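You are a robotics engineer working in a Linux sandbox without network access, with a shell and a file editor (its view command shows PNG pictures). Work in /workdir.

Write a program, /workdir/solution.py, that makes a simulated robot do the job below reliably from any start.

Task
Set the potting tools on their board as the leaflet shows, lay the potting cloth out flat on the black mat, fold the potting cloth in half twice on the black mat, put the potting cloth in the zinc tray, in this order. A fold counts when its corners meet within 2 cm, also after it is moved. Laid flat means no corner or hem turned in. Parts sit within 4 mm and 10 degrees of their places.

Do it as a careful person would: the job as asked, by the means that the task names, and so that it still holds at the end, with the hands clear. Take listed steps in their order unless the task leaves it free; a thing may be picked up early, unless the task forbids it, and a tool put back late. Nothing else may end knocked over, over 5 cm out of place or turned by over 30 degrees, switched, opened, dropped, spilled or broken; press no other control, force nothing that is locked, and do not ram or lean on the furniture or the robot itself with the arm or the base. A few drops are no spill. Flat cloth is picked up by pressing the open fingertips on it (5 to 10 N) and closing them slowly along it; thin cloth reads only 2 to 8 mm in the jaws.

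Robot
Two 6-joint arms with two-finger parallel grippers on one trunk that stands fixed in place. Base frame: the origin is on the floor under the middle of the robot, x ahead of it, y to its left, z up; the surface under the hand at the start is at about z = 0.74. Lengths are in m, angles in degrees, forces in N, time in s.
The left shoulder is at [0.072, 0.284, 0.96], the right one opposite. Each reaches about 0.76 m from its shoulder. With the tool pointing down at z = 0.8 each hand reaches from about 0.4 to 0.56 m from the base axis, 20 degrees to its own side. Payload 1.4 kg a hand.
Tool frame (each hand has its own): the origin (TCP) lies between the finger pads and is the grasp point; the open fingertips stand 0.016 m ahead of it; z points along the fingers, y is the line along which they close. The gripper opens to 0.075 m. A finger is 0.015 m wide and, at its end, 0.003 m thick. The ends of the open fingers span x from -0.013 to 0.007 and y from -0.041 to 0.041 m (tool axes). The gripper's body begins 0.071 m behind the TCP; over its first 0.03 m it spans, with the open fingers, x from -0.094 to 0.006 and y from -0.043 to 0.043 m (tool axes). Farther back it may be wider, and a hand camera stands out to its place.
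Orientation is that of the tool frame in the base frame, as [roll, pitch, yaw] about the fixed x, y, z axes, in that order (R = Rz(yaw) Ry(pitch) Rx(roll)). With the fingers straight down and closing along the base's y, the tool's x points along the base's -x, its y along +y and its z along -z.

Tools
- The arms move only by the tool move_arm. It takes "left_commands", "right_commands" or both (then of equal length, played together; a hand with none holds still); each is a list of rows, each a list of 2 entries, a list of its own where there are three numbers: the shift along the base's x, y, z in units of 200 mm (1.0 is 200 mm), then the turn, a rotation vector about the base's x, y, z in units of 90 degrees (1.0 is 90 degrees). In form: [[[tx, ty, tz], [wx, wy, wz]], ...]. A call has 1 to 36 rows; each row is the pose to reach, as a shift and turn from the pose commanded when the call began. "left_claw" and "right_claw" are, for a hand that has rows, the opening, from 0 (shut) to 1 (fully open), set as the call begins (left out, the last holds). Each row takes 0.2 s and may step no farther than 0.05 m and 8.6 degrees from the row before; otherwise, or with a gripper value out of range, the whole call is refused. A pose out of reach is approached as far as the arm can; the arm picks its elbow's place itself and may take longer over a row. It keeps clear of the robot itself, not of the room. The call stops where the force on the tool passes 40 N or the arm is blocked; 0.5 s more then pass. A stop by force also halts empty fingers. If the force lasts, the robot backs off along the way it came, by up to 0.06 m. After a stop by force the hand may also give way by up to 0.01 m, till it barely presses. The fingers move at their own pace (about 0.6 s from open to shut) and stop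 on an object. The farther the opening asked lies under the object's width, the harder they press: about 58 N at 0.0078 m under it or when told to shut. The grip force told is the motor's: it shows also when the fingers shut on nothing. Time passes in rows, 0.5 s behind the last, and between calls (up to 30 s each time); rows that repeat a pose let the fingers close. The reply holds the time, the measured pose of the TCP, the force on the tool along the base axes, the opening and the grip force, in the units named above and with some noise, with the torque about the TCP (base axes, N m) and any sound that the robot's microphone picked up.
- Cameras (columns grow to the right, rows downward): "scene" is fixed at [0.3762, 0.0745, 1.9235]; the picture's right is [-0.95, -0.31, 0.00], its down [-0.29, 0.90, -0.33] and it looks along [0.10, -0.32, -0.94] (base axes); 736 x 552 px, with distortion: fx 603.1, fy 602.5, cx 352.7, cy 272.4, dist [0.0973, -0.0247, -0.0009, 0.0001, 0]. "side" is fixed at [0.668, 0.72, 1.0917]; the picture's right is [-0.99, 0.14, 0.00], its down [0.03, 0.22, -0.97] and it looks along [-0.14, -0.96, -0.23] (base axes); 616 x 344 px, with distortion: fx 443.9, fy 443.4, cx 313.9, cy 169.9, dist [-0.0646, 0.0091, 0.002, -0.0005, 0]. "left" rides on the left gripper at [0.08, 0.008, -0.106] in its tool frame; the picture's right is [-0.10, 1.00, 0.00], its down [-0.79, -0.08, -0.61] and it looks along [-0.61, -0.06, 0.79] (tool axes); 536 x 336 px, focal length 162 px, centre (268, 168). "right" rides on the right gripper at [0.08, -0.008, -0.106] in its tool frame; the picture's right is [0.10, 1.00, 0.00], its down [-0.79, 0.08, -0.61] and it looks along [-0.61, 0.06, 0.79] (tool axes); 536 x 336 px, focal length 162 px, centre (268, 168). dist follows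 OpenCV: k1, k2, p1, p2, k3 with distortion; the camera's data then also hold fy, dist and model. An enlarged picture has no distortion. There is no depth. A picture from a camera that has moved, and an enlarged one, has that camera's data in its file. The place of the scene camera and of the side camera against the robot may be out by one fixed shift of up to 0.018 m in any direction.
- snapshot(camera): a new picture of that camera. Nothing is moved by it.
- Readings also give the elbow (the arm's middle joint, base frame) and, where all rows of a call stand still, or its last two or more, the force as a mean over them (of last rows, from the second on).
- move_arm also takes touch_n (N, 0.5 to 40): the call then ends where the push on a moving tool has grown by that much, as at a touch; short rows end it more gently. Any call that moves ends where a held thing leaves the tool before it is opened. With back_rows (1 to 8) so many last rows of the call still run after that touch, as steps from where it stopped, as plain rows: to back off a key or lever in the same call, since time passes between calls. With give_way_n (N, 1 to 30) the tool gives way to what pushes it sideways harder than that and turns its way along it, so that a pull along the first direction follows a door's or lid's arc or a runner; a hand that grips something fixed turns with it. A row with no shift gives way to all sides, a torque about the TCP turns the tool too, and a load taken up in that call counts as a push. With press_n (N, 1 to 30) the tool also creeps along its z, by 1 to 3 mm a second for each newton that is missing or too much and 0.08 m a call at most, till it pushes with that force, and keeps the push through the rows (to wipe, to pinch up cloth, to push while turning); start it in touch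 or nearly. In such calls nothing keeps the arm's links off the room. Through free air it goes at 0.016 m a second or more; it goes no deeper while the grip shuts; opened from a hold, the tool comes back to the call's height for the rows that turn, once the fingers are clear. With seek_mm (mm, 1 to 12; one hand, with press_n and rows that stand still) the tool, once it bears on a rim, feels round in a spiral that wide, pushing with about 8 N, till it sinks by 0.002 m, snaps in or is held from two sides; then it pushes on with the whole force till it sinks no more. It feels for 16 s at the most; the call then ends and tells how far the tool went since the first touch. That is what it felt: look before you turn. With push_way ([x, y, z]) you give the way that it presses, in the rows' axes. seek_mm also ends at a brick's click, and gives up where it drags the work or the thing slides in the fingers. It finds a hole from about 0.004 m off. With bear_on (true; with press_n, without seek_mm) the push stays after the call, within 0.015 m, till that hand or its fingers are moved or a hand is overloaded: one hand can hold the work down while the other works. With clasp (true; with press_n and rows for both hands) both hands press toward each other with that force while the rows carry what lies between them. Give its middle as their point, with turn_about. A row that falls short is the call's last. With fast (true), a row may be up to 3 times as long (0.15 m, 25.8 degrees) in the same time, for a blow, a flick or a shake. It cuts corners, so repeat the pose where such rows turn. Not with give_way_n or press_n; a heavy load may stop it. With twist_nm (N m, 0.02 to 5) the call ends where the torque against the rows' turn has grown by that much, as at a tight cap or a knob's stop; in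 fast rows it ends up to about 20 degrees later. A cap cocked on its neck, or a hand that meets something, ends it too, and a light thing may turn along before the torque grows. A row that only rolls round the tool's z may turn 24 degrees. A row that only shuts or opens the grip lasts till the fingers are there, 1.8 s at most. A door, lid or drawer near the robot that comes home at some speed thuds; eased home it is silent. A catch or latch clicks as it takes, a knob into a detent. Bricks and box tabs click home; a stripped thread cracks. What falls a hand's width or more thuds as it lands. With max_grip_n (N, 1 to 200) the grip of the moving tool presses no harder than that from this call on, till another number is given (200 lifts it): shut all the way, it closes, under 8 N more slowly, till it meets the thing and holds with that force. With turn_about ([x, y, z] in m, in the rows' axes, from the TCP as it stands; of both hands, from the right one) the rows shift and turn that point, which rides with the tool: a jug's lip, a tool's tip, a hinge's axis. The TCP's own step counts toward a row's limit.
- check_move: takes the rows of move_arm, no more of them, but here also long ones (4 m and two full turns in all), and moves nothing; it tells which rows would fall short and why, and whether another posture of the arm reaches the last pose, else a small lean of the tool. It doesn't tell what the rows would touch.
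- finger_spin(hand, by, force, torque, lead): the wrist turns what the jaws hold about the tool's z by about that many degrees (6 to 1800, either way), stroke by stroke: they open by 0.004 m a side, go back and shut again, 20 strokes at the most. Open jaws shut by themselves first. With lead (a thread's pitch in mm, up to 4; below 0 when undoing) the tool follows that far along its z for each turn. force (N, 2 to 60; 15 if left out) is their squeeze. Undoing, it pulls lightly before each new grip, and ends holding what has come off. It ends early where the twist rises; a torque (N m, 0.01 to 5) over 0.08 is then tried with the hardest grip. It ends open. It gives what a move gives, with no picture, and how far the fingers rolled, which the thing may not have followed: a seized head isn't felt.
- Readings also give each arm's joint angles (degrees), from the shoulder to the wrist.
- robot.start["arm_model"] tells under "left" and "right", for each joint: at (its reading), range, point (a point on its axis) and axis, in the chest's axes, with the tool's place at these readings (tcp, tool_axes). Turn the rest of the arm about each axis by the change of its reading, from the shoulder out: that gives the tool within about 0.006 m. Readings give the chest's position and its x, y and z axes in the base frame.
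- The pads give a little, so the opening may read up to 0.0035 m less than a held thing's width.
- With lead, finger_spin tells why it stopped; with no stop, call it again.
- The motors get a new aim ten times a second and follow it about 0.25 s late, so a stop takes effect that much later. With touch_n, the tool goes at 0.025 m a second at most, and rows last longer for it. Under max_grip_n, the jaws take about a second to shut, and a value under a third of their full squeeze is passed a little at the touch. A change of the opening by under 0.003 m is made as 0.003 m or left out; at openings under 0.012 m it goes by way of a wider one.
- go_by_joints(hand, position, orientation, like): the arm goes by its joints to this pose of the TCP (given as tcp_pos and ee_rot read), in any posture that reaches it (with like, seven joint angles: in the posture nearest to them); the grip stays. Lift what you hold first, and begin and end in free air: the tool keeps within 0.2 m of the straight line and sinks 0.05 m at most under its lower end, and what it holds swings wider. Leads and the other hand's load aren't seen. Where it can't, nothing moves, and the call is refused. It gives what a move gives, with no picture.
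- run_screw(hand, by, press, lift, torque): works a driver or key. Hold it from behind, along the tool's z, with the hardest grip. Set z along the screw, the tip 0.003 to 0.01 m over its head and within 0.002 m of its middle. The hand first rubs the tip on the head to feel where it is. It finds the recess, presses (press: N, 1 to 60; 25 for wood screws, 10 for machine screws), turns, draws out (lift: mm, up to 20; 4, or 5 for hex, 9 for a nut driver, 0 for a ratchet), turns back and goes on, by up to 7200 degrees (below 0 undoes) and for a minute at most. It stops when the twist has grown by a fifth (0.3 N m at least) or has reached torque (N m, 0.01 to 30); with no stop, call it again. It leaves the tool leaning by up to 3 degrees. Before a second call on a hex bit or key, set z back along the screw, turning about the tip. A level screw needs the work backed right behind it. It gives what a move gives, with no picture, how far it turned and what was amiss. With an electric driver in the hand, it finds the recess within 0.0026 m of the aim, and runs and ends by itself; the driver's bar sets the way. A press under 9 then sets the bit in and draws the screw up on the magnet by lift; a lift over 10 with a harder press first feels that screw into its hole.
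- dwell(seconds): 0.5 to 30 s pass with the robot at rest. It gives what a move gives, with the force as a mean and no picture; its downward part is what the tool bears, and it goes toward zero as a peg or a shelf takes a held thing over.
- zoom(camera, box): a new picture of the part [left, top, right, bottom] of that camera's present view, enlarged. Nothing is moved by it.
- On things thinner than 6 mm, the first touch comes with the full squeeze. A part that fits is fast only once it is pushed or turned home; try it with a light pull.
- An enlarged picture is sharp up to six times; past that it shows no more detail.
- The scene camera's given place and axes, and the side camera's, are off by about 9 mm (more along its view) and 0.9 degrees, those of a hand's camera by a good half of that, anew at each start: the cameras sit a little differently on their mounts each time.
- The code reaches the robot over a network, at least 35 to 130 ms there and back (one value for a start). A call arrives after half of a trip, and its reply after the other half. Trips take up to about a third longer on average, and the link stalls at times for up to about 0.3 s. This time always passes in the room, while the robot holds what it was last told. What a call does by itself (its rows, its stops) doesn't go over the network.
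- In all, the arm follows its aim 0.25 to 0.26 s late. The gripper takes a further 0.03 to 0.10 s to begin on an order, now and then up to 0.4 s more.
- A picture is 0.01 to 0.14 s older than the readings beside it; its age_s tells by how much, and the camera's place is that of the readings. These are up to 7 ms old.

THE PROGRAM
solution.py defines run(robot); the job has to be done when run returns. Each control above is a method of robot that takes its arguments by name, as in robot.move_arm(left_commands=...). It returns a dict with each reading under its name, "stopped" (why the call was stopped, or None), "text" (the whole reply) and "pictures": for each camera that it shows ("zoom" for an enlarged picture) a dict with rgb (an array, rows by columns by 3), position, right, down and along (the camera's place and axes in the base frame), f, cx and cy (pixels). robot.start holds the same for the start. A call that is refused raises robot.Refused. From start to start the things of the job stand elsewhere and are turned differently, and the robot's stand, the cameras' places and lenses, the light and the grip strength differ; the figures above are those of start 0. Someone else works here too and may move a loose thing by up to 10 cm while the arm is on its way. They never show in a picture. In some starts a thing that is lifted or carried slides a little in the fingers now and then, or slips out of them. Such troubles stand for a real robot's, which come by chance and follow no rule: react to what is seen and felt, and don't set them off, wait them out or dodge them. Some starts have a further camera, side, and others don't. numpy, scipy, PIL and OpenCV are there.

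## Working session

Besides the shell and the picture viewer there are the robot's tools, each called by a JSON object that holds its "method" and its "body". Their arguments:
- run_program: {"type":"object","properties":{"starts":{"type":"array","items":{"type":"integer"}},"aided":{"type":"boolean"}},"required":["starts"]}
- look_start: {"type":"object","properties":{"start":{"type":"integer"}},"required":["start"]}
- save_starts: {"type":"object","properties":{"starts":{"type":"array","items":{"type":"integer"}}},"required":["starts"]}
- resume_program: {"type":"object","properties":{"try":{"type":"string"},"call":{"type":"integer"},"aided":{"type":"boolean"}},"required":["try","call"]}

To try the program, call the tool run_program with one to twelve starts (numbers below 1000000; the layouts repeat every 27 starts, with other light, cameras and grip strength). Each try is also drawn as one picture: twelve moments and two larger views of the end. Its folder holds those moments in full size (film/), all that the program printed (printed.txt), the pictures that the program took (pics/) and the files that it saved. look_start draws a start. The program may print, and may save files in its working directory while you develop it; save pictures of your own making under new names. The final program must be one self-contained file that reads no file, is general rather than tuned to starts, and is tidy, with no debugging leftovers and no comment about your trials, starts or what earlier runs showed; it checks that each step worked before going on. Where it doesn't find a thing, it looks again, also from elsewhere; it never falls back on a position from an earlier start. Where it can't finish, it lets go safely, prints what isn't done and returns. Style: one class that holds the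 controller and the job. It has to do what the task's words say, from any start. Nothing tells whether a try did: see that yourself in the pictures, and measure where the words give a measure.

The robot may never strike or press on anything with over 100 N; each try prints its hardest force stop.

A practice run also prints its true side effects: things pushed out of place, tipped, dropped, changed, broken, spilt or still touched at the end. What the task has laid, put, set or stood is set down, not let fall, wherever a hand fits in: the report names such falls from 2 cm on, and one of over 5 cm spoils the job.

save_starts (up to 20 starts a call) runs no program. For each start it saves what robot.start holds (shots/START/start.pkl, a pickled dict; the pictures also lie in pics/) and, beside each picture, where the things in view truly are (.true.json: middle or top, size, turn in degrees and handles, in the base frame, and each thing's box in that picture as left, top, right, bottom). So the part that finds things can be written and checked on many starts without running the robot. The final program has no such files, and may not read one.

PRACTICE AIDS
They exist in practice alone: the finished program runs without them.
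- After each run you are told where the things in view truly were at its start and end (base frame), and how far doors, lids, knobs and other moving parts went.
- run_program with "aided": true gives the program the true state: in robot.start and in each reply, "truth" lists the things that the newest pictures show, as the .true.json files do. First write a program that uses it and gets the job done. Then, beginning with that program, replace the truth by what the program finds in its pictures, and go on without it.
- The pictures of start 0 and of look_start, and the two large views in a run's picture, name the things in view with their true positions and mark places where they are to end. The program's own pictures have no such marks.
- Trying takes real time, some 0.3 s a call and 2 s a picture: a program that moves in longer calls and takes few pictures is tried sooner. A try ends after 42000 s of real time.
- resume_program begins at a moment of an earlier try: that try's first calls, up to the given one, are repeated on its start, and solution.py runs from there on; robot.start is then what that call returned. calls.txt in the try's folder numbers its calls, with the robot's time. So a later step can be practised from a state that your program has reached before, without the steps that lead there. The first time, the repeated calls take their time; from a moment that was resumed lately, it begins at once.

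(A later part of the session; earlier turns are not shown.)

View /workdir/tmp/m.png

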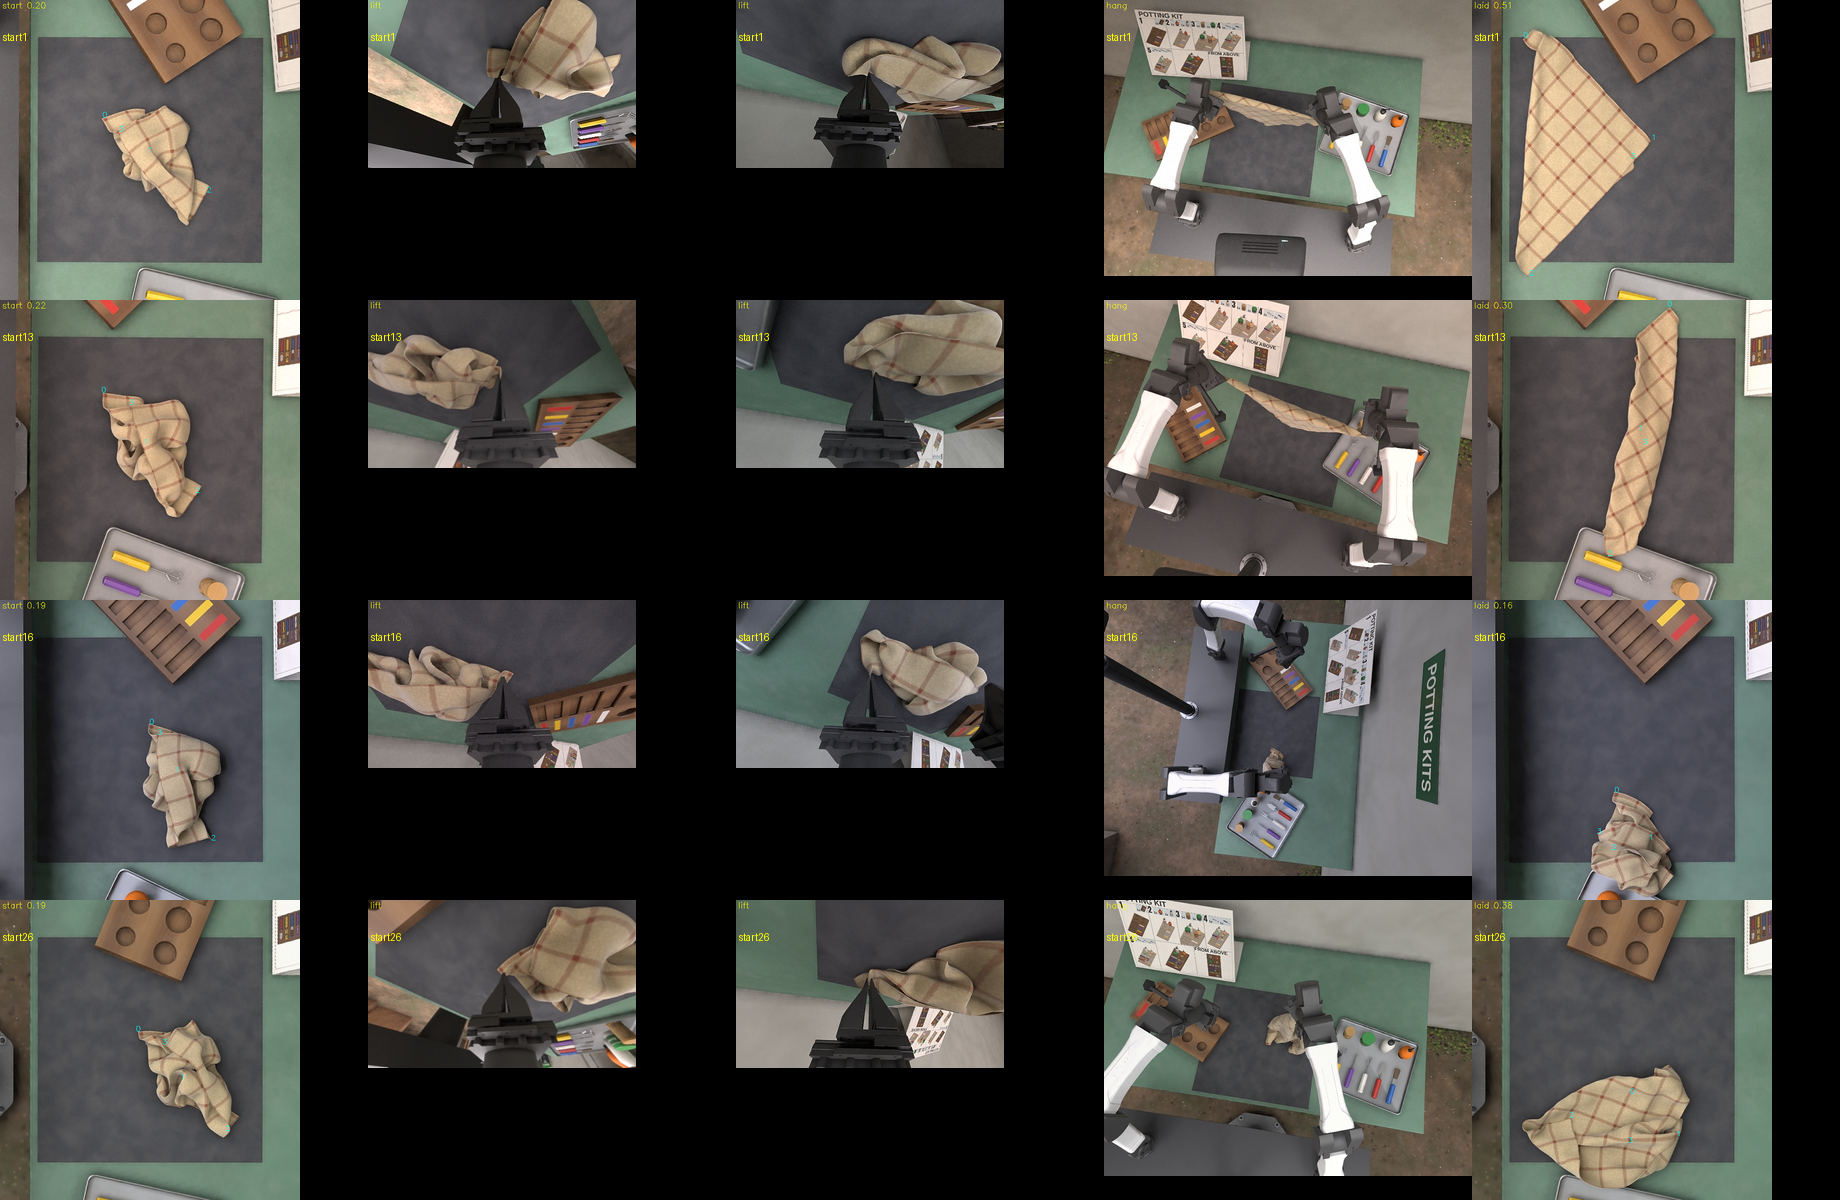

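```bash
cd /workdir
cat > exp/c5.py <<'E'
def corner_pinch(j,h,C,k,k2,gap,inset=.012,**kw):
    d=unit((C[k2]-C[k])[:2]);n=np.array([-d[1],d[0]]);n*=np.sign(n@(C[:,:2].mean(0)-C[k,:2]))
    p=C[k,:2]+d*(gap/2+inset)+n*inset
    T,c=j.pinch_pose(h,p,heading(d),gap);ok=j.pinch(h,T,gap,**kw)
    log(h,'pinch cost',round(c,2),'lean',round(np.degrees(np.arccos(-T[2,2]))),ok,j.gap(h),(j.pressed-apply(T,FINGERTIP))*1e3,(j.shut-apply(T,FINGERTIP))*1e3)
    frame(j.picture(h,[168,90,368,215]).rgb,'lift')
    return ok
def run(robot):
    j=restore(robot)
    C=top(j,'start')
    for h,k,k2 in (('left',1,0),('right',2,1)):
        for g in (.035,.05):
            if corner_pinch(j,h,C,k,k2,g): break
    c=j.mat[:3,3]+[0,-.04,0];w=.15
    log(j.carry({h:[j.tip(h)+[0,0,.15],c+[.05,SIDE[h]*w,.40]] for h in HANDS}))
    side(j,'hang');w=.165
    log(j.carry({h:[c+[.21,SIDE[h]*w,.37],c+[-.13,SIDE[h]*w,.05],c+[-.17,SIDE[h]*w,.012]] for h in HANDS}))
    j.let_go(HANDS);j.park()
    top(j,'laid');checkpoint(j)
E
./mk.sh clib c5
```

```text
(no output)
```

{"method": "resume_program", "body": {"try": "014_start1", "call": 67, "aided": true}}

```text
start 1: the program ran to its end; ended at 204 s after 32 calls; force stops 0; side effects: none; picture: runs/015_start1/film.png
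truly, at the start (base frame, m): tool board middle [0.442, 0.427, 0.751], turned -147.0 degrees; red mini spade middle [0.462, -0.362, 0.753], turned -13.0 degrees; yellow mini rake middle [0.497, -0.204, 0.754], turned -13.0 degrees; blue mini brush middle [0.448, -0.414, 0.753], turned -13.0 degrees; purple mini dibber middle [0.484, -0.256, 0.753], turned -13.0 degrees; white mini fork middle [0.474, -0.309, 0.753], turned -13.0 degrees; squeeze bottle middle [0.593, -0.374, 0.807], turned -103.0 degrees; air blower middle [0.576, -0.446, 0.8], turned -103.0 degrees; sealed powder tub middle [0.609, -0.302, 0.767], turned -103.0 degrees; twine spool middle [0.625, -0.23, 0.769], turned -103.0 degrees; potting cloth middle [0.44, 0.089, 0.764], its own corners [[0.339, 0.162, 0.743], [0.428, 0.092, 0.743], [0.546, 0.012, 0.743], [0.366, 0.131, 0.77]], 20% lying open; black mat top [0.436, 0.1, 0.742], turned -90.0 degrees; kit tray top [0.518, -0.319, 0.744], turned -103.0 degrees; zinc tray middle [0.518, -0.319, 0.748], turned -103.0 degrees
truly, at the end (base frame, m): tool board middle [0.442, 0.427, 0.751], turned -147.0 degrees; red mini spade middle [0.462, -0.362, 0.753], turned -13.0 degrees; yellow mini rake middle [0.497, -0.204, 0.754], turned -13.0 degrees; blue mini brush middle [0.448, -0.414, 0.753], turned -13.0 degrees; purple mini dibber middle [0.484, -0.256, 0.753], turned -13.0 degrees; white mini fork middle [0.474, -0.309, 0.753], turned -13.0 degrees; squeeze bottle middle [0.593, -0.374, 0.807], turned -103.0 degrees; air blower middle [0.576, -0.446, 0.8], turned -103.0 degrees; sealed powder tub middle [0.609, -0.302, 0.767], turned -103.0 degrees; twine spool middle [0.625, -0.23, 0.769], turned -103.0 degrees; potting cloth middle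 [0.401, 0.047, 0.744], its own corners [[0.588, 0.228, 0.743], [0.29, 0.208, 0.745], [0.277, -0.136, 0.741], [0.543, -0.12, 0.743]], 84% lying open; black mat top [0.436, 0.1, 0.742], turned -90.0 degrees; kit tray top [0.518, -0.319, 0.744], turned -103.0 degrees
```

```bash
cd /workdir; python3 fm.py 3 .8
```

```text
== 015_start1
restored /workdir/runs/014_start1/ck_67.pkl 0.0006191147129556887
start corners [[0.236, 0.32, 0.745], [0.492, 0.117, 0.743], [0.248, -0.154, 0.741], [0.45, 0.08, 0.743]] 0.51 0.766 t 139.1 n 69
left pinch cost 0.0 lean 0 True 0.0018 [ 1.684 -0.575  0.94 ] [ 8.26  -4.737  0.587]
right pinch cost 0.09 lean 12 False 0.0 [0.224 0.399 3.   ] [3.64  5.216 2.848]
right pinch cost 0.04 lean 8 True 0.0022 [-3.349  3.991  3.11 ] [ 3.719 11.547  2.678]
True
hang corners [[0.473, 0.247, 0.825], [0.497, 0.208, 1.133], [0.486, -0.109, 1.123], [0.46, -0.104, 0.836]] tcp [0.47  0.21  1.151] [ 0.466 -0.104  1.148] 0.0018 0.0022
True
laid corners [[0.588, 0.228, 0.743], [0.29, 0.208, 0.745], [0.277, -0.136, 0.741], [0.543, -0.12, 0.743]] 0.84 0.762 t 201.7 n 98
CHECKPOINT  call 99 clock 203.7
```

View /workdir/tmp/m.png

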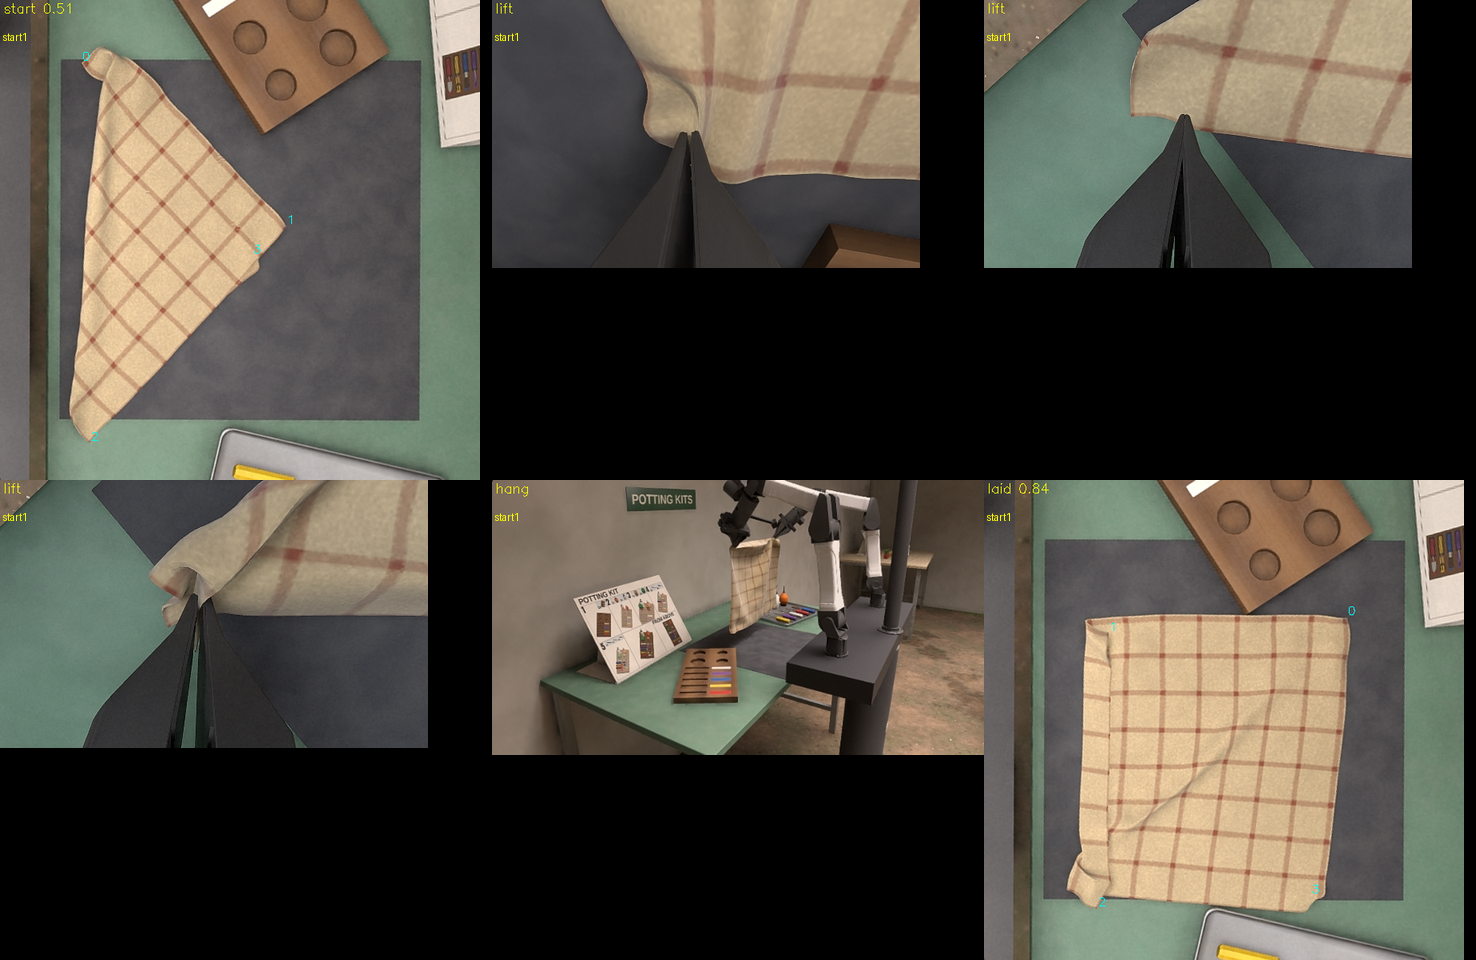

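```bash
cd /workdir && cat > exp/k1.py <<'E'
def jac(h,q):
    T=tool_pose(h,q);J=[]
    for d in np.eye(6):
        B=tool_pose(h,q+1e-4*d);J.append(np.r_[B[:3,3]-T[:3,3],turn_of(B[:3,:3]@T[:3,:3].T)]/1e-4)
    return np.array(J).T
def raw(j,h,aim,rows=4):
    A=tool_pose(h,j.aim[h]);T=tool_pose(h,aim)
    j.reading=j.robot.move_arm(**{h+'_commands':[[((T[:3,3]-A[:3,3])/.2).tolist(),(turn_of(T[:3,:3]@A[:3,:3].T)/(math.pi/2)).tolist()]]*rows});j.aim[h]=aim
def run(robot):
    j=restore(robot);R=[]
    for h,p,lean in (('left',[.30,.27],0),('right',[.6,-.1],.45)):
        T=tip_poses(hand_axes(heading(np.r_[p,0]-SHOULDER[h]),lean)[None],np.r_[p,MAT_Z])[0]
        j.travel(h,j.angles_for(h,shifted(T,.06*UP))[0],.03);j.follow({h:[shifted(T,-.005*UP)]},.01)
        base=j.aim[h].copy();q0=j.motor_angles(h);log(h,j.tip(h)-apply(T,FINGERTIP))
        rng=np.random.default_rng(0)
        for F in ([0,0,0],[0,0,-5],[0,0,-10],[0,0,-15],[3,0,-15],[-3,0,-15],[0,3,-15],[0,-3,-15],[0,0,-20],[0,0,-10],[0,0,0]):
            J=jac(h,q0);w=np.r_[F,np.cross(T[:3,:3]@FINGERTIP,F)];raw(j,h,base+J.T@w/np.array([80,80,80,40,10,10]))
            q=j.motor_angles(h);w=np.r_[j.reading[h+'_ft_force'],j.reading[h+'_ft_torque']]
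            log(F,'tip',(j.tip(h)-apply(T,FINGERTIP))*1e3,'F',w[:3],'lag',np.degrees(j.aim[h]-q),'tau',-J.T@w);R.append((j.aim[h]-q,-J.T@w))
        j.follow({h:[shifted(T,.1*UP)]});j.park([h])
    L,Tq=map(np.array,zip(*R))
    for s in (slice(0,11),slice(11,22)): log([np.polyfit(L[s,i],Tq[s,i],1) for i in range(6)])
E
./mk.sh clib k1
```

```text
(no output)
```

{"method": "resume_program", "body": {"try": "010_start1", "call": 43}}

```text
start 1: the program crashed; ended at 129 s after 27 calls; force stops 0; side effects: none; picture: runs/016_start1/film.png
truly, at the start (base frame, m): tool board middle [0.442, 0.427, 0.751], turned -147.0 degrees; red mini spade middle [0.462, -0.362, 0.753], turned -13.0 degrees; yellow mini rake middle [0.497, -0.204, 0.754], turned -13.0 degrees; blue mini brush middle [0.448, -0.414, 0.753], turned -13.0 degrees; purple mini dibber middle [0.484, -0.256, 0.753], turned -13.0 degrees; white mini fork middle [0.474, -0.309, 0.753], turned -13.0 degrees; squeeze bottle middle [0.593, -0.374, 0.807], turned -103.0 degrees; air blower middle [0.576, -0.446, 0.8], turned -103.0 degrees; sealed powder tub middle [0.609, -0.302, 0.767], turned -103.0 degrees; twine spool middle [0.625, -0.23, 0.769], turned -103.0 degrees; potting cloth middle [0.44, 0.089, 0.764], its own corners [[0.339, 0.162, 0.743], [0.428, 0.092, 0.743], [0.546, 0.012, 0.743], [0.366, 0.131, 0.77]], 20% lying open; black mat top [0.436, 0.1, 0.742], turned -90.0 degrees; kit tray top [0.518, -0.319, 0.744], turned -103.0 degrees; zinc tray middle [0.518, -0.319, 0.748], turned -103.0 degrees
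truly, at the end (base frame, m): tool board middle [0.442, 0.427, 0.751], turned -147.0 degrees; red mini spade middle [0.462, -0.362, 0.753], turned -13.0 degrees; yellow mini rake middle [0.497, -0.204, 0.754], turned -13.0 degrees; blue mini brush middle [0.448, -0.414, 0.753], turned -13.0 degrees; purple mini dibber middle [0.484, -0.256, 0.753], turned -13.0 degrees; white mini fork middle [0.474, -0.309, 0.753], turned -13.0 degrees; squeeze bottle middle [0.593, -0.374, 0.807], turned -103.0 degrees; air blower middle [0.576, -0.446, 0.8], turned -103.0 degrees; sealed powder tub middle [0.609, -0.302, 0.767], turned -103.0 degrees; twine spool middle [0.625, -0.23, 0.769], turned -103.0 degrees; potting cloth middle [0.44, 0.089, 0.764], its own corners [[0.339, 0.162, 0.743], [0.428, 0.092, 0.743], [0.546, 0.012, 0.743], [0.366, 0.131, 0.77]], 20% lying open; kit tray top [0.518, -0.319, 0.744], turned -103.0 degrees; zinc tray middle [0.518, -0.319, 0.748], turned -103.0 degrees
Traceback (most recent call last):
  File "solution.py", line 1152, in run
    J=jac(h,q0);w=np.r_[F,np.cross(T[:3,:3]@FINGERTIP,F)];raw(j,h,base+J.T@w/np.array([80,80,80,40,10,10]))
                                                          ~~~^^^^^^^^^^^^^^^^^^^^^^^^^^^^^^^^^^^^^^^^^^^^^^
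  File "solution.py", line 1143, in raw
    j.reading=j.robot.move_arm(**{h+'_commands':[[((T[:3,3]-A[:3,3])/.2).tolist(),(turn_of(T[:3,:3]@A[:3,:3].T)/(math.pi/2)).tolist()]]*rows});j.aim[h]=aim
              ~~~~~~~~~~~~~~~~^^^^^^^^^^^^^^^^^^^^^^^^^^^^^^^^^^^^^^^^^^^^^^^^^^^^^^^^^^^^^^^^^^^^^^^^^^^^^^^^^^^^^^^^^^^^^^^^^^^^^^^^^^^^^^^^
  File "solution.py", line 1046, in g
    r = f(**a)
Refused: row 1 steps farther than a row can; nothing moved
```

```bash
cd /workdir; python3 fm.py 3 .8
```

```text
== 016_start1
restored /workdir/runs/010_start1/ck_43.pkl 0.00031462643699417596
left [-0.003  0.001  0.001]
[0, 0, 0] tip [-3.019  1.087  1.328] F [-1.6  0.  10. ] lag [-0.213  1.48   0.622 -1.523  0.438  0.691] tau [-0.125  1.983  0.455 -0.749  0.2    0.061]
[0, 0, -5] tip [-3.121  1.285  1.232] F [-0.1 -0.9 14.7] lag [-0.175  2.275  0.973 -1.81   0.588  0.687] tau [-0.32   3.296  1.603 -0.635  0.415  0.04 ]
[0, 0, -10] tip [-3.349  1.488  0.942] F [ 0.3  0.8 19. ] lag [-0.139  2.968  1.397 -2.169  0.737  0.681] tau [ 0.131  4.319  2.189 -0.753  0.239  0.081]
[0, 0, -15] tip [-3.547  1.392  0.844] F [ 1.  -0.6 22.4] lag [-0.163  3.773  1.73  -2.445  0.888  0.616] tau [-0.216  5.233  2.91  -0.717  0.468  0.048]
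[3, 0, -15] tip [-3.038  1.357  1.03 ] F [-1.3 -0.5 20.8] lag [-0.14   3.024  1.228 -4.036  1.283  0.514] tau [-0.187  4.533  1.847 -1.074  0.508 -0.022]
[-3, 0, -15] tip [-5.436  1.798  0.37 ] F [ 1.6  0.3 23.9] lag [ 0.017  3.858  2.979 -1.938  0.685  0.72 ] tau [ 0.088  5.839  3.465 -0.494  0.292  0.023]
[0, 3, -15] tip [-3.464  2.481  0.66 ] F [ 0.5 -3.  22.5] lag [-0.445  3.458  2.263 -2.824  4.001  0.001] tau [-0.759  5.304  2.905 -0.683  0.904 -0.106]
[0, -3, -15] tip [-3.9    0.025  0.98 ] F [-0.1  0.7 21.7] lag [ 0.474  3.458  2.042 -3.09  -1.633  1.385] tau [ 0.046  4.991  2.458 -0.817  0.061  0.125]
[0, 0, -20] tip [-3.992  1.67   0.451] F [ 0.7 -0.5 25.5] lag [-0.021  4.156  2.539 -3.275  1.135  0.516] tau [-0.161  6.031  3.278 -0.76   0.366  0.011]
[0, 0, -10] tip [-3.472  1.333  0.927] F [ 0.2 -0.1 21. ] lag [-0.029  2.655  1.82  -2.68   0.934  0.691] tau [-0.058  4.929  2.565 -0.678  0.264  0.013]
[0, 0, 0] tip [-2.945  1.125  1.411] F [-0.1 -0.5 15. ] lag [-0.059  1.16   1.095 -2.079  0.635  0.745] tau [-0.173  3.48   1.744 -0.532  0.299  0.011]
right [-0.004 -0.    -0.003]
[0, 0, 0] tip [-4.326 -0.017 -2.791] F [-2.1 -1.1  4.8] lag [-0.161  1.614  0.408 -1.002  0.516 -0.473] tau [ 0.176  2.103  0.692 -0.278 -0.058  0.006]
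[0, 0, -5] tip [-4.453 -0.242 -4.472] F [-1.1  0.3  8.7] lag [-0.166  3.379  1.652 -0.4    0.663 -0.454] tau [-0.336  4.534  2.353  0.337  0.082 -0.06 ]
[0, 0, -10] tip [-4.728 -0.236 -5.958] F [-0.5  1.4 17.4] lag [-0.179  5.425  2.317  0.706  0.849 -0.525] tau [-0.78   9.462  5.31   1.132  0.229 -0.118]
[0, 0, -15] tip [-5.421 -0.551 -7.714] F [-3.1 -1.2 21.1] lag [-0.199  7.463  2.961  1.735  0.983 -0.516] tau [ 0.074 10.863  5.451  0.644  0.032 -0.065]
[3, 0, -15] tip [-5.033 -1.057 -7.322] F [-4.6  0.6 21.1] lag [-0.587  7.02   2.432  0.628  2.106 -0.801] tau [-1.284 10.693  5.194  0.447  0.486 -0.104]
[-3, 0, -15] tip [-6.75   1.488 -8.203] F [-4.  -1.  22.2] lag [ 0.036  8.121  2.998  3.224 -0.069 -0.275] tau [-0.247 11.405  5.644  0.632  0.148 -0.063]
[0, 3, -15] tip [-7.131  4.082 -7.671] F [-5.2 -3.8 20.5] lag [ 0.608  7.461  2.377  1.684 -1.51   0.073] tau [ 0.97  10.02   4.428 -0.013 -0.264  0.095]
[0, -3, -15] tip [-4.918 -2.494 -7.981] F [-5.2  2.2 20.6] lag [-1.22   7.75   2.85   2.415  3.712 -1.201] tau [-2.201 10.442  5.061  0.435  0.777 -0.25 ]
[0, 0, -20] tip [-5.997 -1.002 -9.675] F [-6.9 -2.6 27.1] lag [-0.203  9.115  4.418  2.039  1.095 -0.589] tau [-0.019 13.434  6.134  0.2    0.266 -0.097]
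```

```bash
cd /workdir && cat >> src/c_body.py <<'E'


STIFFNESS = np.array([80.0, 80.0, 80.0, 20.0, 10.0, 10.0])


def push_offset(hand, q, force):
    """How far the motors must be aimed beyond q for the fingertips to push with this force."""
    tips = np.array([apply(tool_pose(hand, q + d), FINGERTIP) for d in np.vstack([np.zeros(6), 1e-4 * np.eye(6)])])
    return (tips[1:] - tips[0]) @ force / 1e-4 / STIFFNESS
E
python3 - <<'E'
p='/workdir/src/p_cloth.py';s=open(p).read()
a=s.index("    def pinch(self");s=s[:a]+'''    def bear_down(self, hands, force, claws=None, still=1):
        """Lets fingertips that touch the mat press on it."""
        angles = {h: self.motor_angles(h) + self.errors[h][6:12] * self.sense[h] for h in hands}
        self.play({h: [q + push_offset(h, q, -force * UP)] for h, q in angles.items()}, claws, still)

    def work_jaws(self, hands, gap, rows, **options):
        self.play({h: [self.motor_angles(h) + self.errors[h][6:12] * self.sense[h]] for h in hands},
                  dict.fromkeys(hands, gap), rows - 1, **options)

    def pinch(self, hand, T, gap, press=7, grip=45, rows=5):
        """Presses the open fingertips on the cloth, shuts them and lifts a little; tells whether they hold cloth."""
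        self.travel(hand, self.angles_for(hand, shifted(T, 0.07 * UP))[0], gap, still=0)
        self.follow({hand: [shifted(T, 0.008 * UP)]}, 0.03)
        self.settle(hand, shifted(T, 0.008 * UP), 0.002, 1)
        self.follow({hand: [shifted(T, -0.001 * UP)]}, 0.005, free=False, still=0)
        self.bear_down([hand], press)
        self.pressed = self.tip(hand);self.force=self.reading[hand+'_ft_force'][2]
        self.work_jaws([hand], 0.0, rows, max_grip_n=grip)
        self.shut = self.tip(hand)
        self.follow({hand: [shifted(self.where(hand), 0.04 * UP)]}, 0.02)
        return self.gap(hand) > 0.0008

    def let_go(self, hands, gap=0.045, press=0.0):
        if press:
            self.bear_down(hands, press)
        self.work_jaws(hands, gap, 3)
        self.follow({h: [shifted(self.where(h), 0.07 * UP)] for h in hands}, 0.025, still=0)
'''
open(p,'w').write(s)
E
cat > exp/c6.py <<'E'
def run(robot):
    j=restore(robot)
    C=top(j,'start',keep=False)
    tests=[(.02,7,45),(.03,7,45),(.03,3,45),(.03,12,45),(.02,12,45),(.03,7,200),(.04,5,200),(.025,7,6),(.015,10,45),(.04,7,45),(.025,7,45),(.025,7,200)]
    for i,(g,f,grip) in enumerate(tests):
        a,b,h=((C[0,:2],np.array([.262,.232]),'left'),(np.array([.545,-.15]),np.array([.29,-.14]),'right'))[i%2]
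        d=unit(b-a);n=np.array([-d[1],d[0]]);n*=np.sign(n@(C[:,:2].mean(0)-a))
        p=a+d*(.05+.035*(i//2))+n*.014
        T,c=j.pinch_pose(h,p,heading(d),g,.1);t=j.reading['clock'];ok=j.pinch(h,T,g,f,grip,9 if grip<8 else 5)
        log(h,(g,f,grip),'lean',round(np.degrees(np.arccos(-T[2,2]))),ok,j.gap(h),(j.pressed-apply(T,FINGERTIP))*1e3,(j.shut-apply(T,FINGERTIP))*1e3,j.force,round(j.reading['clock']-t,1))
        frame(j.picture(h,[188,90,348,190]).rgb,str((g,f,grip)))
        j.follow({h:[shifted(T,.001*UP)]},.015,free=False);j.let_go([h],g,2)
        j.follow({h:[shifted(j.where(h),[0,.1*SIDE[h],.05])]},still=0)
    j.park();top(j,'end')
E
./mk.sh clib c6
```

```text
(no output)
```

{"method": "resume_program", "body": {"try": "015_start1", "call": 99, "aided": true}}

```text
start 1: the program ran to its end; ended at 461 s after 160 calls; force stops 0; side effects: none; picture: runs/017_start1/film.png
truly, at the start (base frame, m): tool board middle [0.442, 0.427, 0.751], turned -147.0 degrees; red mini spade middle [0.462, -0.362, 0.753], turned -13.0 degrees; yellow mini rake middle [0.497, -0.204, 0.754], turned -13.0 degrees; blue mini brush middle [0.448, -0.414, 0.753], turned -13.0 degrees; purple mini dibber middle [0.484, -0.256, 0.753], turned -13.0 degrees; white mini fork middle [0.474, -0.309, 0.753], turned -13.0 degrees; squeeze bottle middle [0.593, -0.374, 0.807], turned -103.0 degrees; air blower middle [0.576, -0.446, 0.8], turned -103.0 degrees; sealed powder tub middle [0.609, -0.302, 0.767], turned -103.0 degrees; twine spool middle [0.625, -0.23, 0.769], turned -103.0 degrees; potting cloth middle [0.44, 0.089, 0.764], its own corners [[0.339, 0.162, 0.743], [0.428, 0.092, 0.743], [0.546, 0.012, 0.743], [0.366, 0.131, 0.77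]], 20% lying open; black mat top [0.436, 0.1, 0.742], turned -90.0 degrees; kit tray top [0.518, -0.319, 0.744], turned -103.0 degrees; zinc tray middle [0.518, -0.319, 0.748], turned -103.0 degrees
truly, at the end (base frame, m): tool board middle [0.442, 0.427, 0.751], turned -147.0 degrees; red mini spade middle [0.46, -0.39, 0.753], turned -9.0 degrees; yellow mini rake middle [0.484, -0.23, 0.754], turned -9.0 degrees; blue mini brush middle [0.45, -0.443, 0.753], turned -9.0 degrees; purple mini dibber middle [0.475, -0.283, 0.753], turned -9.0 degrees; white mini fork middle [0.469, -0.337, 0.753], turned -9.0 degrees; squeeze bottle middle [0.592, -0.394, 0.807], turned -99.0 degrees; air blower middle [0.58, -0.467, 0.8], turned -99.0 degrees; sealed powder tub middle [0.603, -0.321, 0.767], turned -99.0 degrees; twine spool middle [0.614, -0.248, 0.769], turned -99.0 degrees; potting cloth middle [0.407, 0.003, 0.745], its own corners [[0.607, 0.167, 0.743], [0.301, 0.174, 0.745], [0.304, -0.17, 0.742], [0.529, -0.171, 0.741]], 81% lying open; black mat top [0.436, 0.1, 0.742], turned -90.0 degrees; kit tray top [0.513, -0.345, 0.744], turned -99.0 degrees
```

```bash
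cd /workdir; python3 fm.py 5 .6
```

```text
== 017_start1
restored /workdir/runs/015_start1/ck_99.pkl 0.0006242640687119006
start corners [[0.588, 0.228, 0.743], [0.29, 0.208, 0.745], [0.277, -0.136, 0.741], [0.543, -0.12, 0.743]] 0.84 0.762 t 203.7 n 101
   [stop] 108 stopped in row 5 (left hand): the held thing left the tool; the comman
left (0.02, 7, 45) lean 0 False 0.0 [-9.788  2.371 -1.482] [-13.133   3.356  -1.414] 15.3 19.1
right (0.03, 7, 45) lean 16 False 0.0 [-7.634 -6.034 -2.227] [-15.673 -15.072  -2.974] 19.9 17.0
left (0.03, 3, 45) lean 8 False 0.0 [ 2.526 -1.379  0.386] [-2.509 -1.042  0.014] 7.6 14.0
right (0.03, 12, 45) lean 20 False 0.0 [-8.298 -6.312 -1.59 ] [-5.26  -7.503 -1.527] 17.5 14.9
left (0.02, 12, 45) lean 0 False 0.0 [ 0.827 -0.468 -1.406] [-2.476 -0.874 -1.614] 13.8 10.6
   [stop] 173 stopped in row 5 (right hand): the held thing left the tool; the comma
right (0.03, 7, 200) lean 20 False 0.0 [2.631 3.115 2.183] [-1.104  1.025  1.912] 9.1 14.8
left (0.04, 5, 200) lean 4 False 0.0 [ 2.982 -2.137  0.587] [-2.235 -1.954  0.03 ] 9.5 9.9
   [stop] 198 stopped in row 5 (right hand): the held thing left the tool; the comma
right (0.025, 7, 6) lean 32 False 0.0 [-0.05   0.784  4.214] [-3.422 -1.737  4.271] 8.9 15.3
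left (0.015, 10, 45) lean 0 False 0.0 [ 5.377 -0.932 -0.107] [-1.716 -0.137 -0.38 ] 14.0 9.4
right (0.04, 7, 45) lean 20 False 0.0 [2.532 1.426 3.211] [-3.847 -1.347  3.126] 11.9 10.5
left (0.025, 7, 45) lean 0 False 0.0 [1.33  0.445 0.615] [-1.856  1.477  0.478] 11.1 14.2
   [stop] 250 stopped in row 5 (right hand): the held thing left the tool; the comma
right (0.025, 7, 200) lean 0 False 0.0 [1.326 1.381 1.067] [0.49  1.4   0.965] 10.6 14.5
end corners [[0.607, 0.167, 0.743], [0.301, 0.174, 0.745], [0.304, -0.17, 0.742], [0.529, -0.171, 0.741]] 0.81 0.767 t 460.2 n 259
```

View /workdir/tmp/m.png

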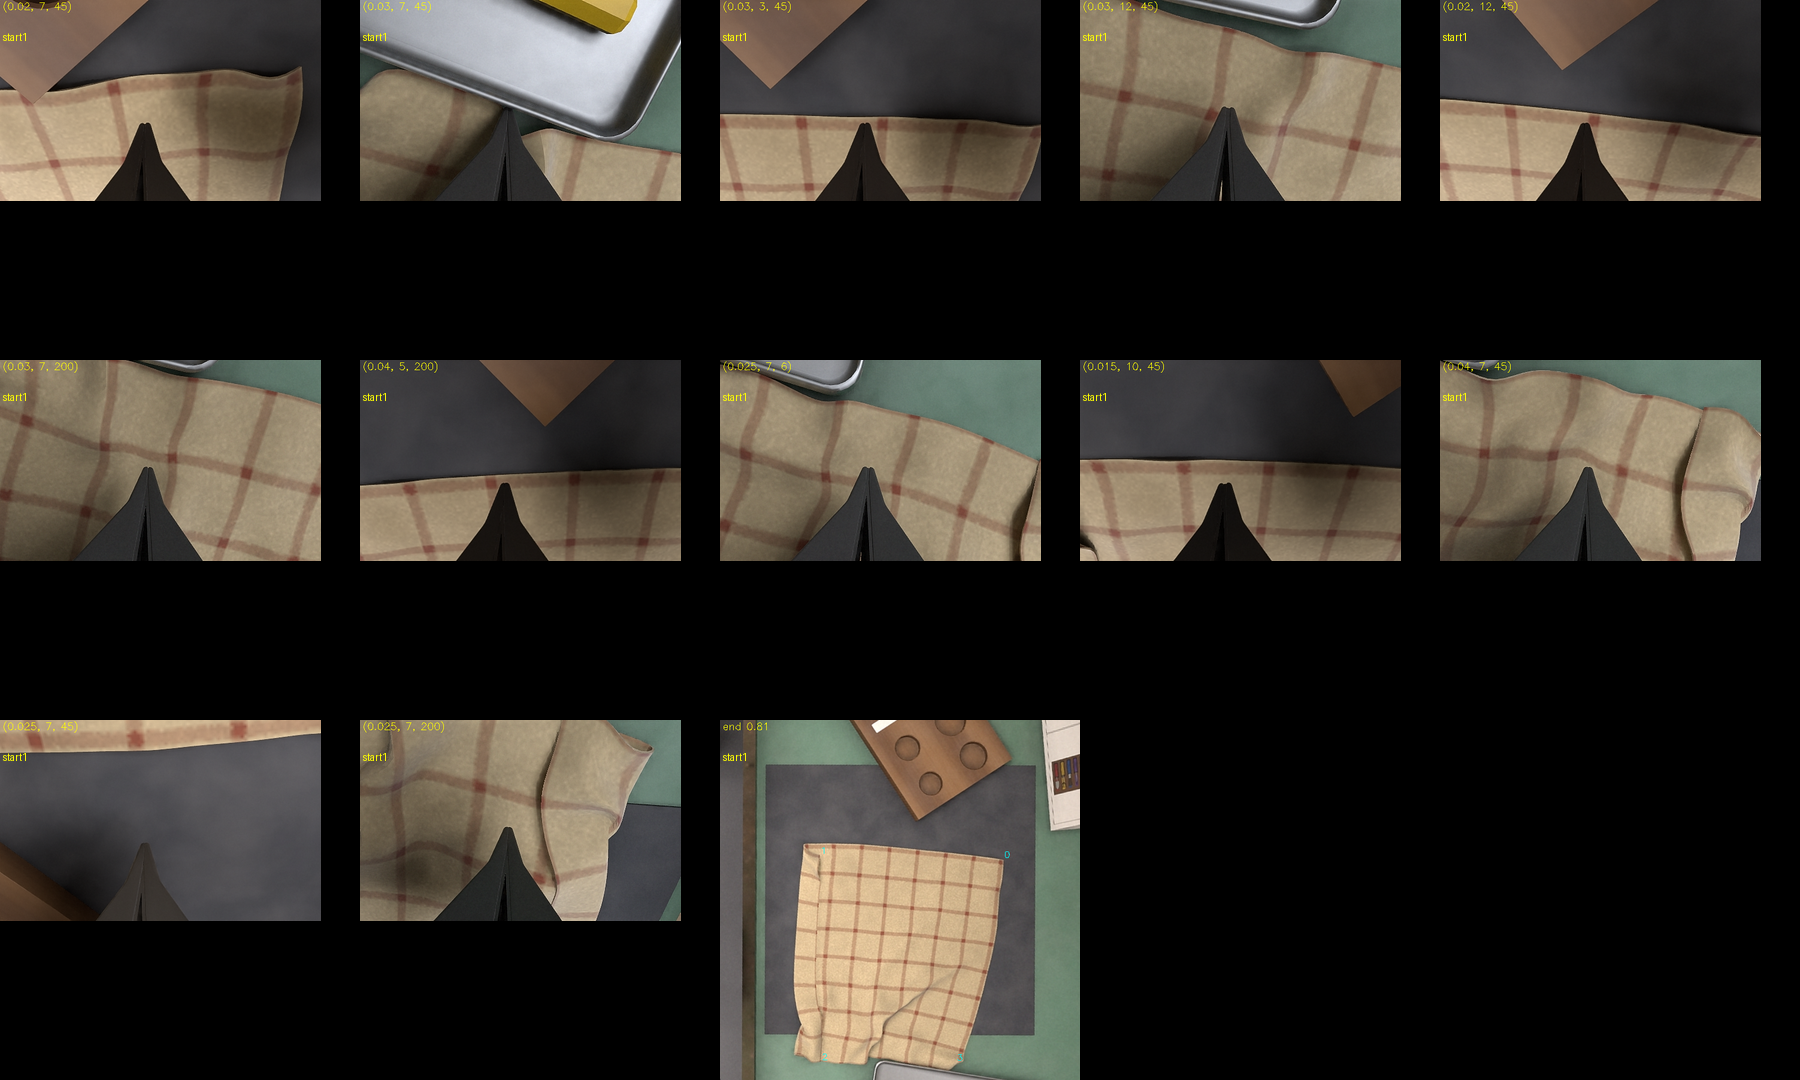

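```bash
cd /workdir && sed -n 1,30p runs/017_start1/calls.txt
```

```text
1 4.0 s move_arm
2 4.2 s snapshot
3 11.5 s move_arm
4 11.7 s snapshot
5 14.0 s move_arm
6 14.1 s snapshot
7 16.6 s move_arm
8 16.7 s snapshot
9 19.8 s move_arm
10 19.9 s snapshot
11 23.9 s move_arm
12 24.1 s snapshot
13 26.4 s move_arm
14 26.5 s snapshot
15 30.2 s move_arm
16 30.3 s snapshot
17 33.4 s move_arm
18 33.5 s snapshot
19 36.2 s move_arm
20 36.5 s snapshot
21 39.5 s move_arm
22 44.8 s move_arm
23 44.9 s snapshot
24 47.8 s move_arm
25 47.9 s snapshot
26 50.2 s move_arm
27 50.3 s snapshot
28 52.8 s move_arm
29 52.9 s snapshot
30 55.6 s move_arm
```

```bash
cd /workdir && sed -n 100,125p runs/017_start1/calls.txt | tr '\n' ';'; cat > exp/c7.py <<'E'
def run(robot):
    j=restore(robot);h='left';Z=[[[0,0,0],[0,0,0]]]
    for mode,p in (('own',[.40,.19]),('press',[.52,.19])):
        T,c=j.pinch_pose(h,np.array(p),0.,.04,.1)
        j.travel(h,j.angles_for(h,shifted(T,.05*UP))[0],.04,still=0)
        j.follow({h:[shifted(T,.008*UP)]},.03);j.settle(h,shifted(T,.008*UP),.002,1)
        j.follow({h:[shifted(T,-.001*UP)]},.005,free=False,still=0)
        if mode=='own': j.bear_down([h],5)
        else: j.reading=j.robot.move_arm(left_commands=Z*3,press_n=7)
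        for g in (.03,.02,.01,0,0):
            if mode=='own': j.work_jaws([h],g,2)
            else: j.reading=j.robot.move_arm(left_commands=Z*2,press_n=7,left_claw=g/.075)
            W=j.where(h);log(mode,g,j.gap(h),j.reading['left_grip_force'],(j.tip(h)-apply(T,FINGERTIP))*1e3,j.reading['left_ft_force'],np.degrees(turn_of(inverse(T)@W)),j.reading['clock'])
            frame(j.picture(h,[208,110,328,185]).rgb,mode+str(g))
        if mode!='own': j.aim[h],j.aim_lost[h]=j.motor_angles(h),True
        j.follow({h:[shifted(j.where(h),.04*UP)]},.02);log('lift',j.gap(h));frame(j.picture(h,[208,110,328,185]).rgb,'lift')
        j.let_go([h],.04)
E
./mk.sh clib c7
```

```text
100 203.9 s snapshot;101 204.1 s zoom;102 210.1 s move_arm;103 211.4 s move_arm;104 212.4 s move_arm;105 213.5 s move_arm;106 214.8 s move_arm;107 221.2 s move_arm;108 222.8 s move_arm;109 222.9 s zoom;110 224.4 s move_arm;111 225.5 s move_arm;112 226.9 s move_arm;113 228.4 s move_arm;114 229.8 s move_arm;115 237.4 s move_arm;116 239.4 s move_arm;117 240.4 s move_arm;118 241.5 s move_arm;119 242.5 s move_arm;120 245.1 s move_arm;121 246.8 s move_arm;122 246.9 s zoom;123 248.4 s move_arm;124 249.5 s move_arm;125 251.0 s move_arm;
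```

{"method": "resume_program", "body": {"try": "015_start1", "call": 99}}

```text
start 1: the program ran to its end; ended at 246 s after 38 calls; force stops 0; side effects: none; picture: runs/018_start1/film.png
truly, at the start (base frame, m): tool board middle [0.442, 0.427, 0.751], turned -147.0 degrees; red mini spade middle [0.462, -0.362, 0.753], turned -13.0 degrees; yellow mini rake middle [0.497, -0.204, 0.754], turned -13.0 degrees; blue mini brush middle [0.448, -0.414, 0.753], turned -13.0 degrees; purple mini dibber middle [0.484, -0.256, 0.753], turned -13.0 degrees; white mini fork middle [0.474, -0.309, 0.753], turned -13.0 degrees; squeeze bottle middle [0.593, -0.374, 0.807], turned -103.0 degrees; air blower middle [0.576, -0.446, 0.8], turned -103.0 degrees; sealed powder tub middle [0.609, -0.302, 0.767], turned -103.0 degrees; twine spool middle [0.625, -0.23, 0.769], turned -103.0 degrees; potting cloth middle [0.44, 0.089, 0.764], its own corners [[0.339, 0.162, 0.743], [0.428, 0.092, 0.743], [0.546, 0.012, 0.743], [0.366, 0.131, 0.77]], 20% lying open; black mat top [0.436, 0.1, 0.742], turned -90.0 degrees; kit tray top [0.518, -0.319, 0.744], turned -103.0 degrees; zinc tray middle [0.518, -0.319, 0.748], turned -103.0 degrees
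truly, at the end (base frame, m): tool board middle [0.442, 0.427, 0.751], turned -147.0 degrees; red mini spade middle [0.462, -0.362, 0.753], turned -13.0 degrees; yellow mini rake middle [0.497, -0.204, 0.754], turned -13.0 degrees; blue mini brush middle [0.448, -0.414, 0.753], turned -13.0 degrees; purple mini dibber middle [0.484, -0.256, 0.753], turned -13.0 degrees; white mini fork middle [0.474, -0.309, 0.753], turned -13.0 degrees; squeeze bottle middle [0.593, -0.374, 0.807], turned -103.0 degrees; air blower middle [0.576, -0.446, 0.8], turned -103.0 degrees; sealed powder tub middle [0.609, -0.302, 0.767], turned -103.0 degrees; twine spool middle [0.625, -0.23, 0.769], turned -103.0 degrees; potting cloth middle [0.409, 0.054, 0.744], its own corners [[0.582, 0.234, 0.743], [0.309, 0.218, 0.745], [0.284, -0.128, 0.742], [0.546, -0.113, 0.743]], 80% lying open; black mat top [0.436, 0.1, 0.742], turned -90.0 degrees; kit tray top [0.518, -0.319, 0.744], turned -103.0 degrees; leaflet middle [0.763, 0.433, 0.873], turned -85.0 degrees
```

```bash
cd /workdir; python3 fm.py 6 .55
```

```text
== 018_start1
restored /workdir/runs/015_start1/ck_99.pkl 0.0006242640687119006
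own 0.03 0.0288 0.3 [-17.034   8.161   1.137] [2.0, -2.4, 19.6] [ 0.144  0.551 -0.213] 215.5
   [stop] 107 stopped in row 2 (left hand): the held thing left the tool; the comman
own 0.02 0.019 2.5 [-18.958   8.977   2.975] [-0.3, -1.2, 4.7] [ 0.344  0.805 -0.202] 217.2
own 0.01 0.0092 0.0 [-19.147   9.105   3.19 ] [-1.1, 0.2, 2.6] [ 0.345  0.906 -0.101] 219.3
own 0 0.0 42.0 [-18.812   8.83    3.304] [0.2, 1.1, 1.8] [ 0.245  1.007 -0.004] 221.0
own 0 0.0 42.1 [-18.812   8.83    3.304] [0.4, -0.2, 2.5] [ 0.245  1.007 -0.004] 222.4
lift 0.0
press 0.03 0.0294 1.4 [-0.226 -0.226  0.053] [-1.6, 0.3, 7.1] [ 0.172 -0.416  0.284] 235.0
press 0.02 0.0195 0.8 [-0.019 -0.104 -0.037] [-1.4, 0.2, 7.0] [ 0.172 -0.316  0.285] 236.5
press 0.01 0.0092 1.4 [ 1.139 -0.313 -0.743] [-1.5, 0.4, 6.7] [-0.123 -0.315  0.371] 238.2
press 0 0.0018 55.1 [ 2.506 -0.031 -0.455] [-2.0, -0.6, 8.2] [-0.42  -0.314  0.358] 239.8
press 0 0.0018 55.2 [ 2.506 -0.031 -0.455] [-2.1, 0.0, 8.1] [-0.42  -0.314  0.358] 241.1
lift 0.0018
```

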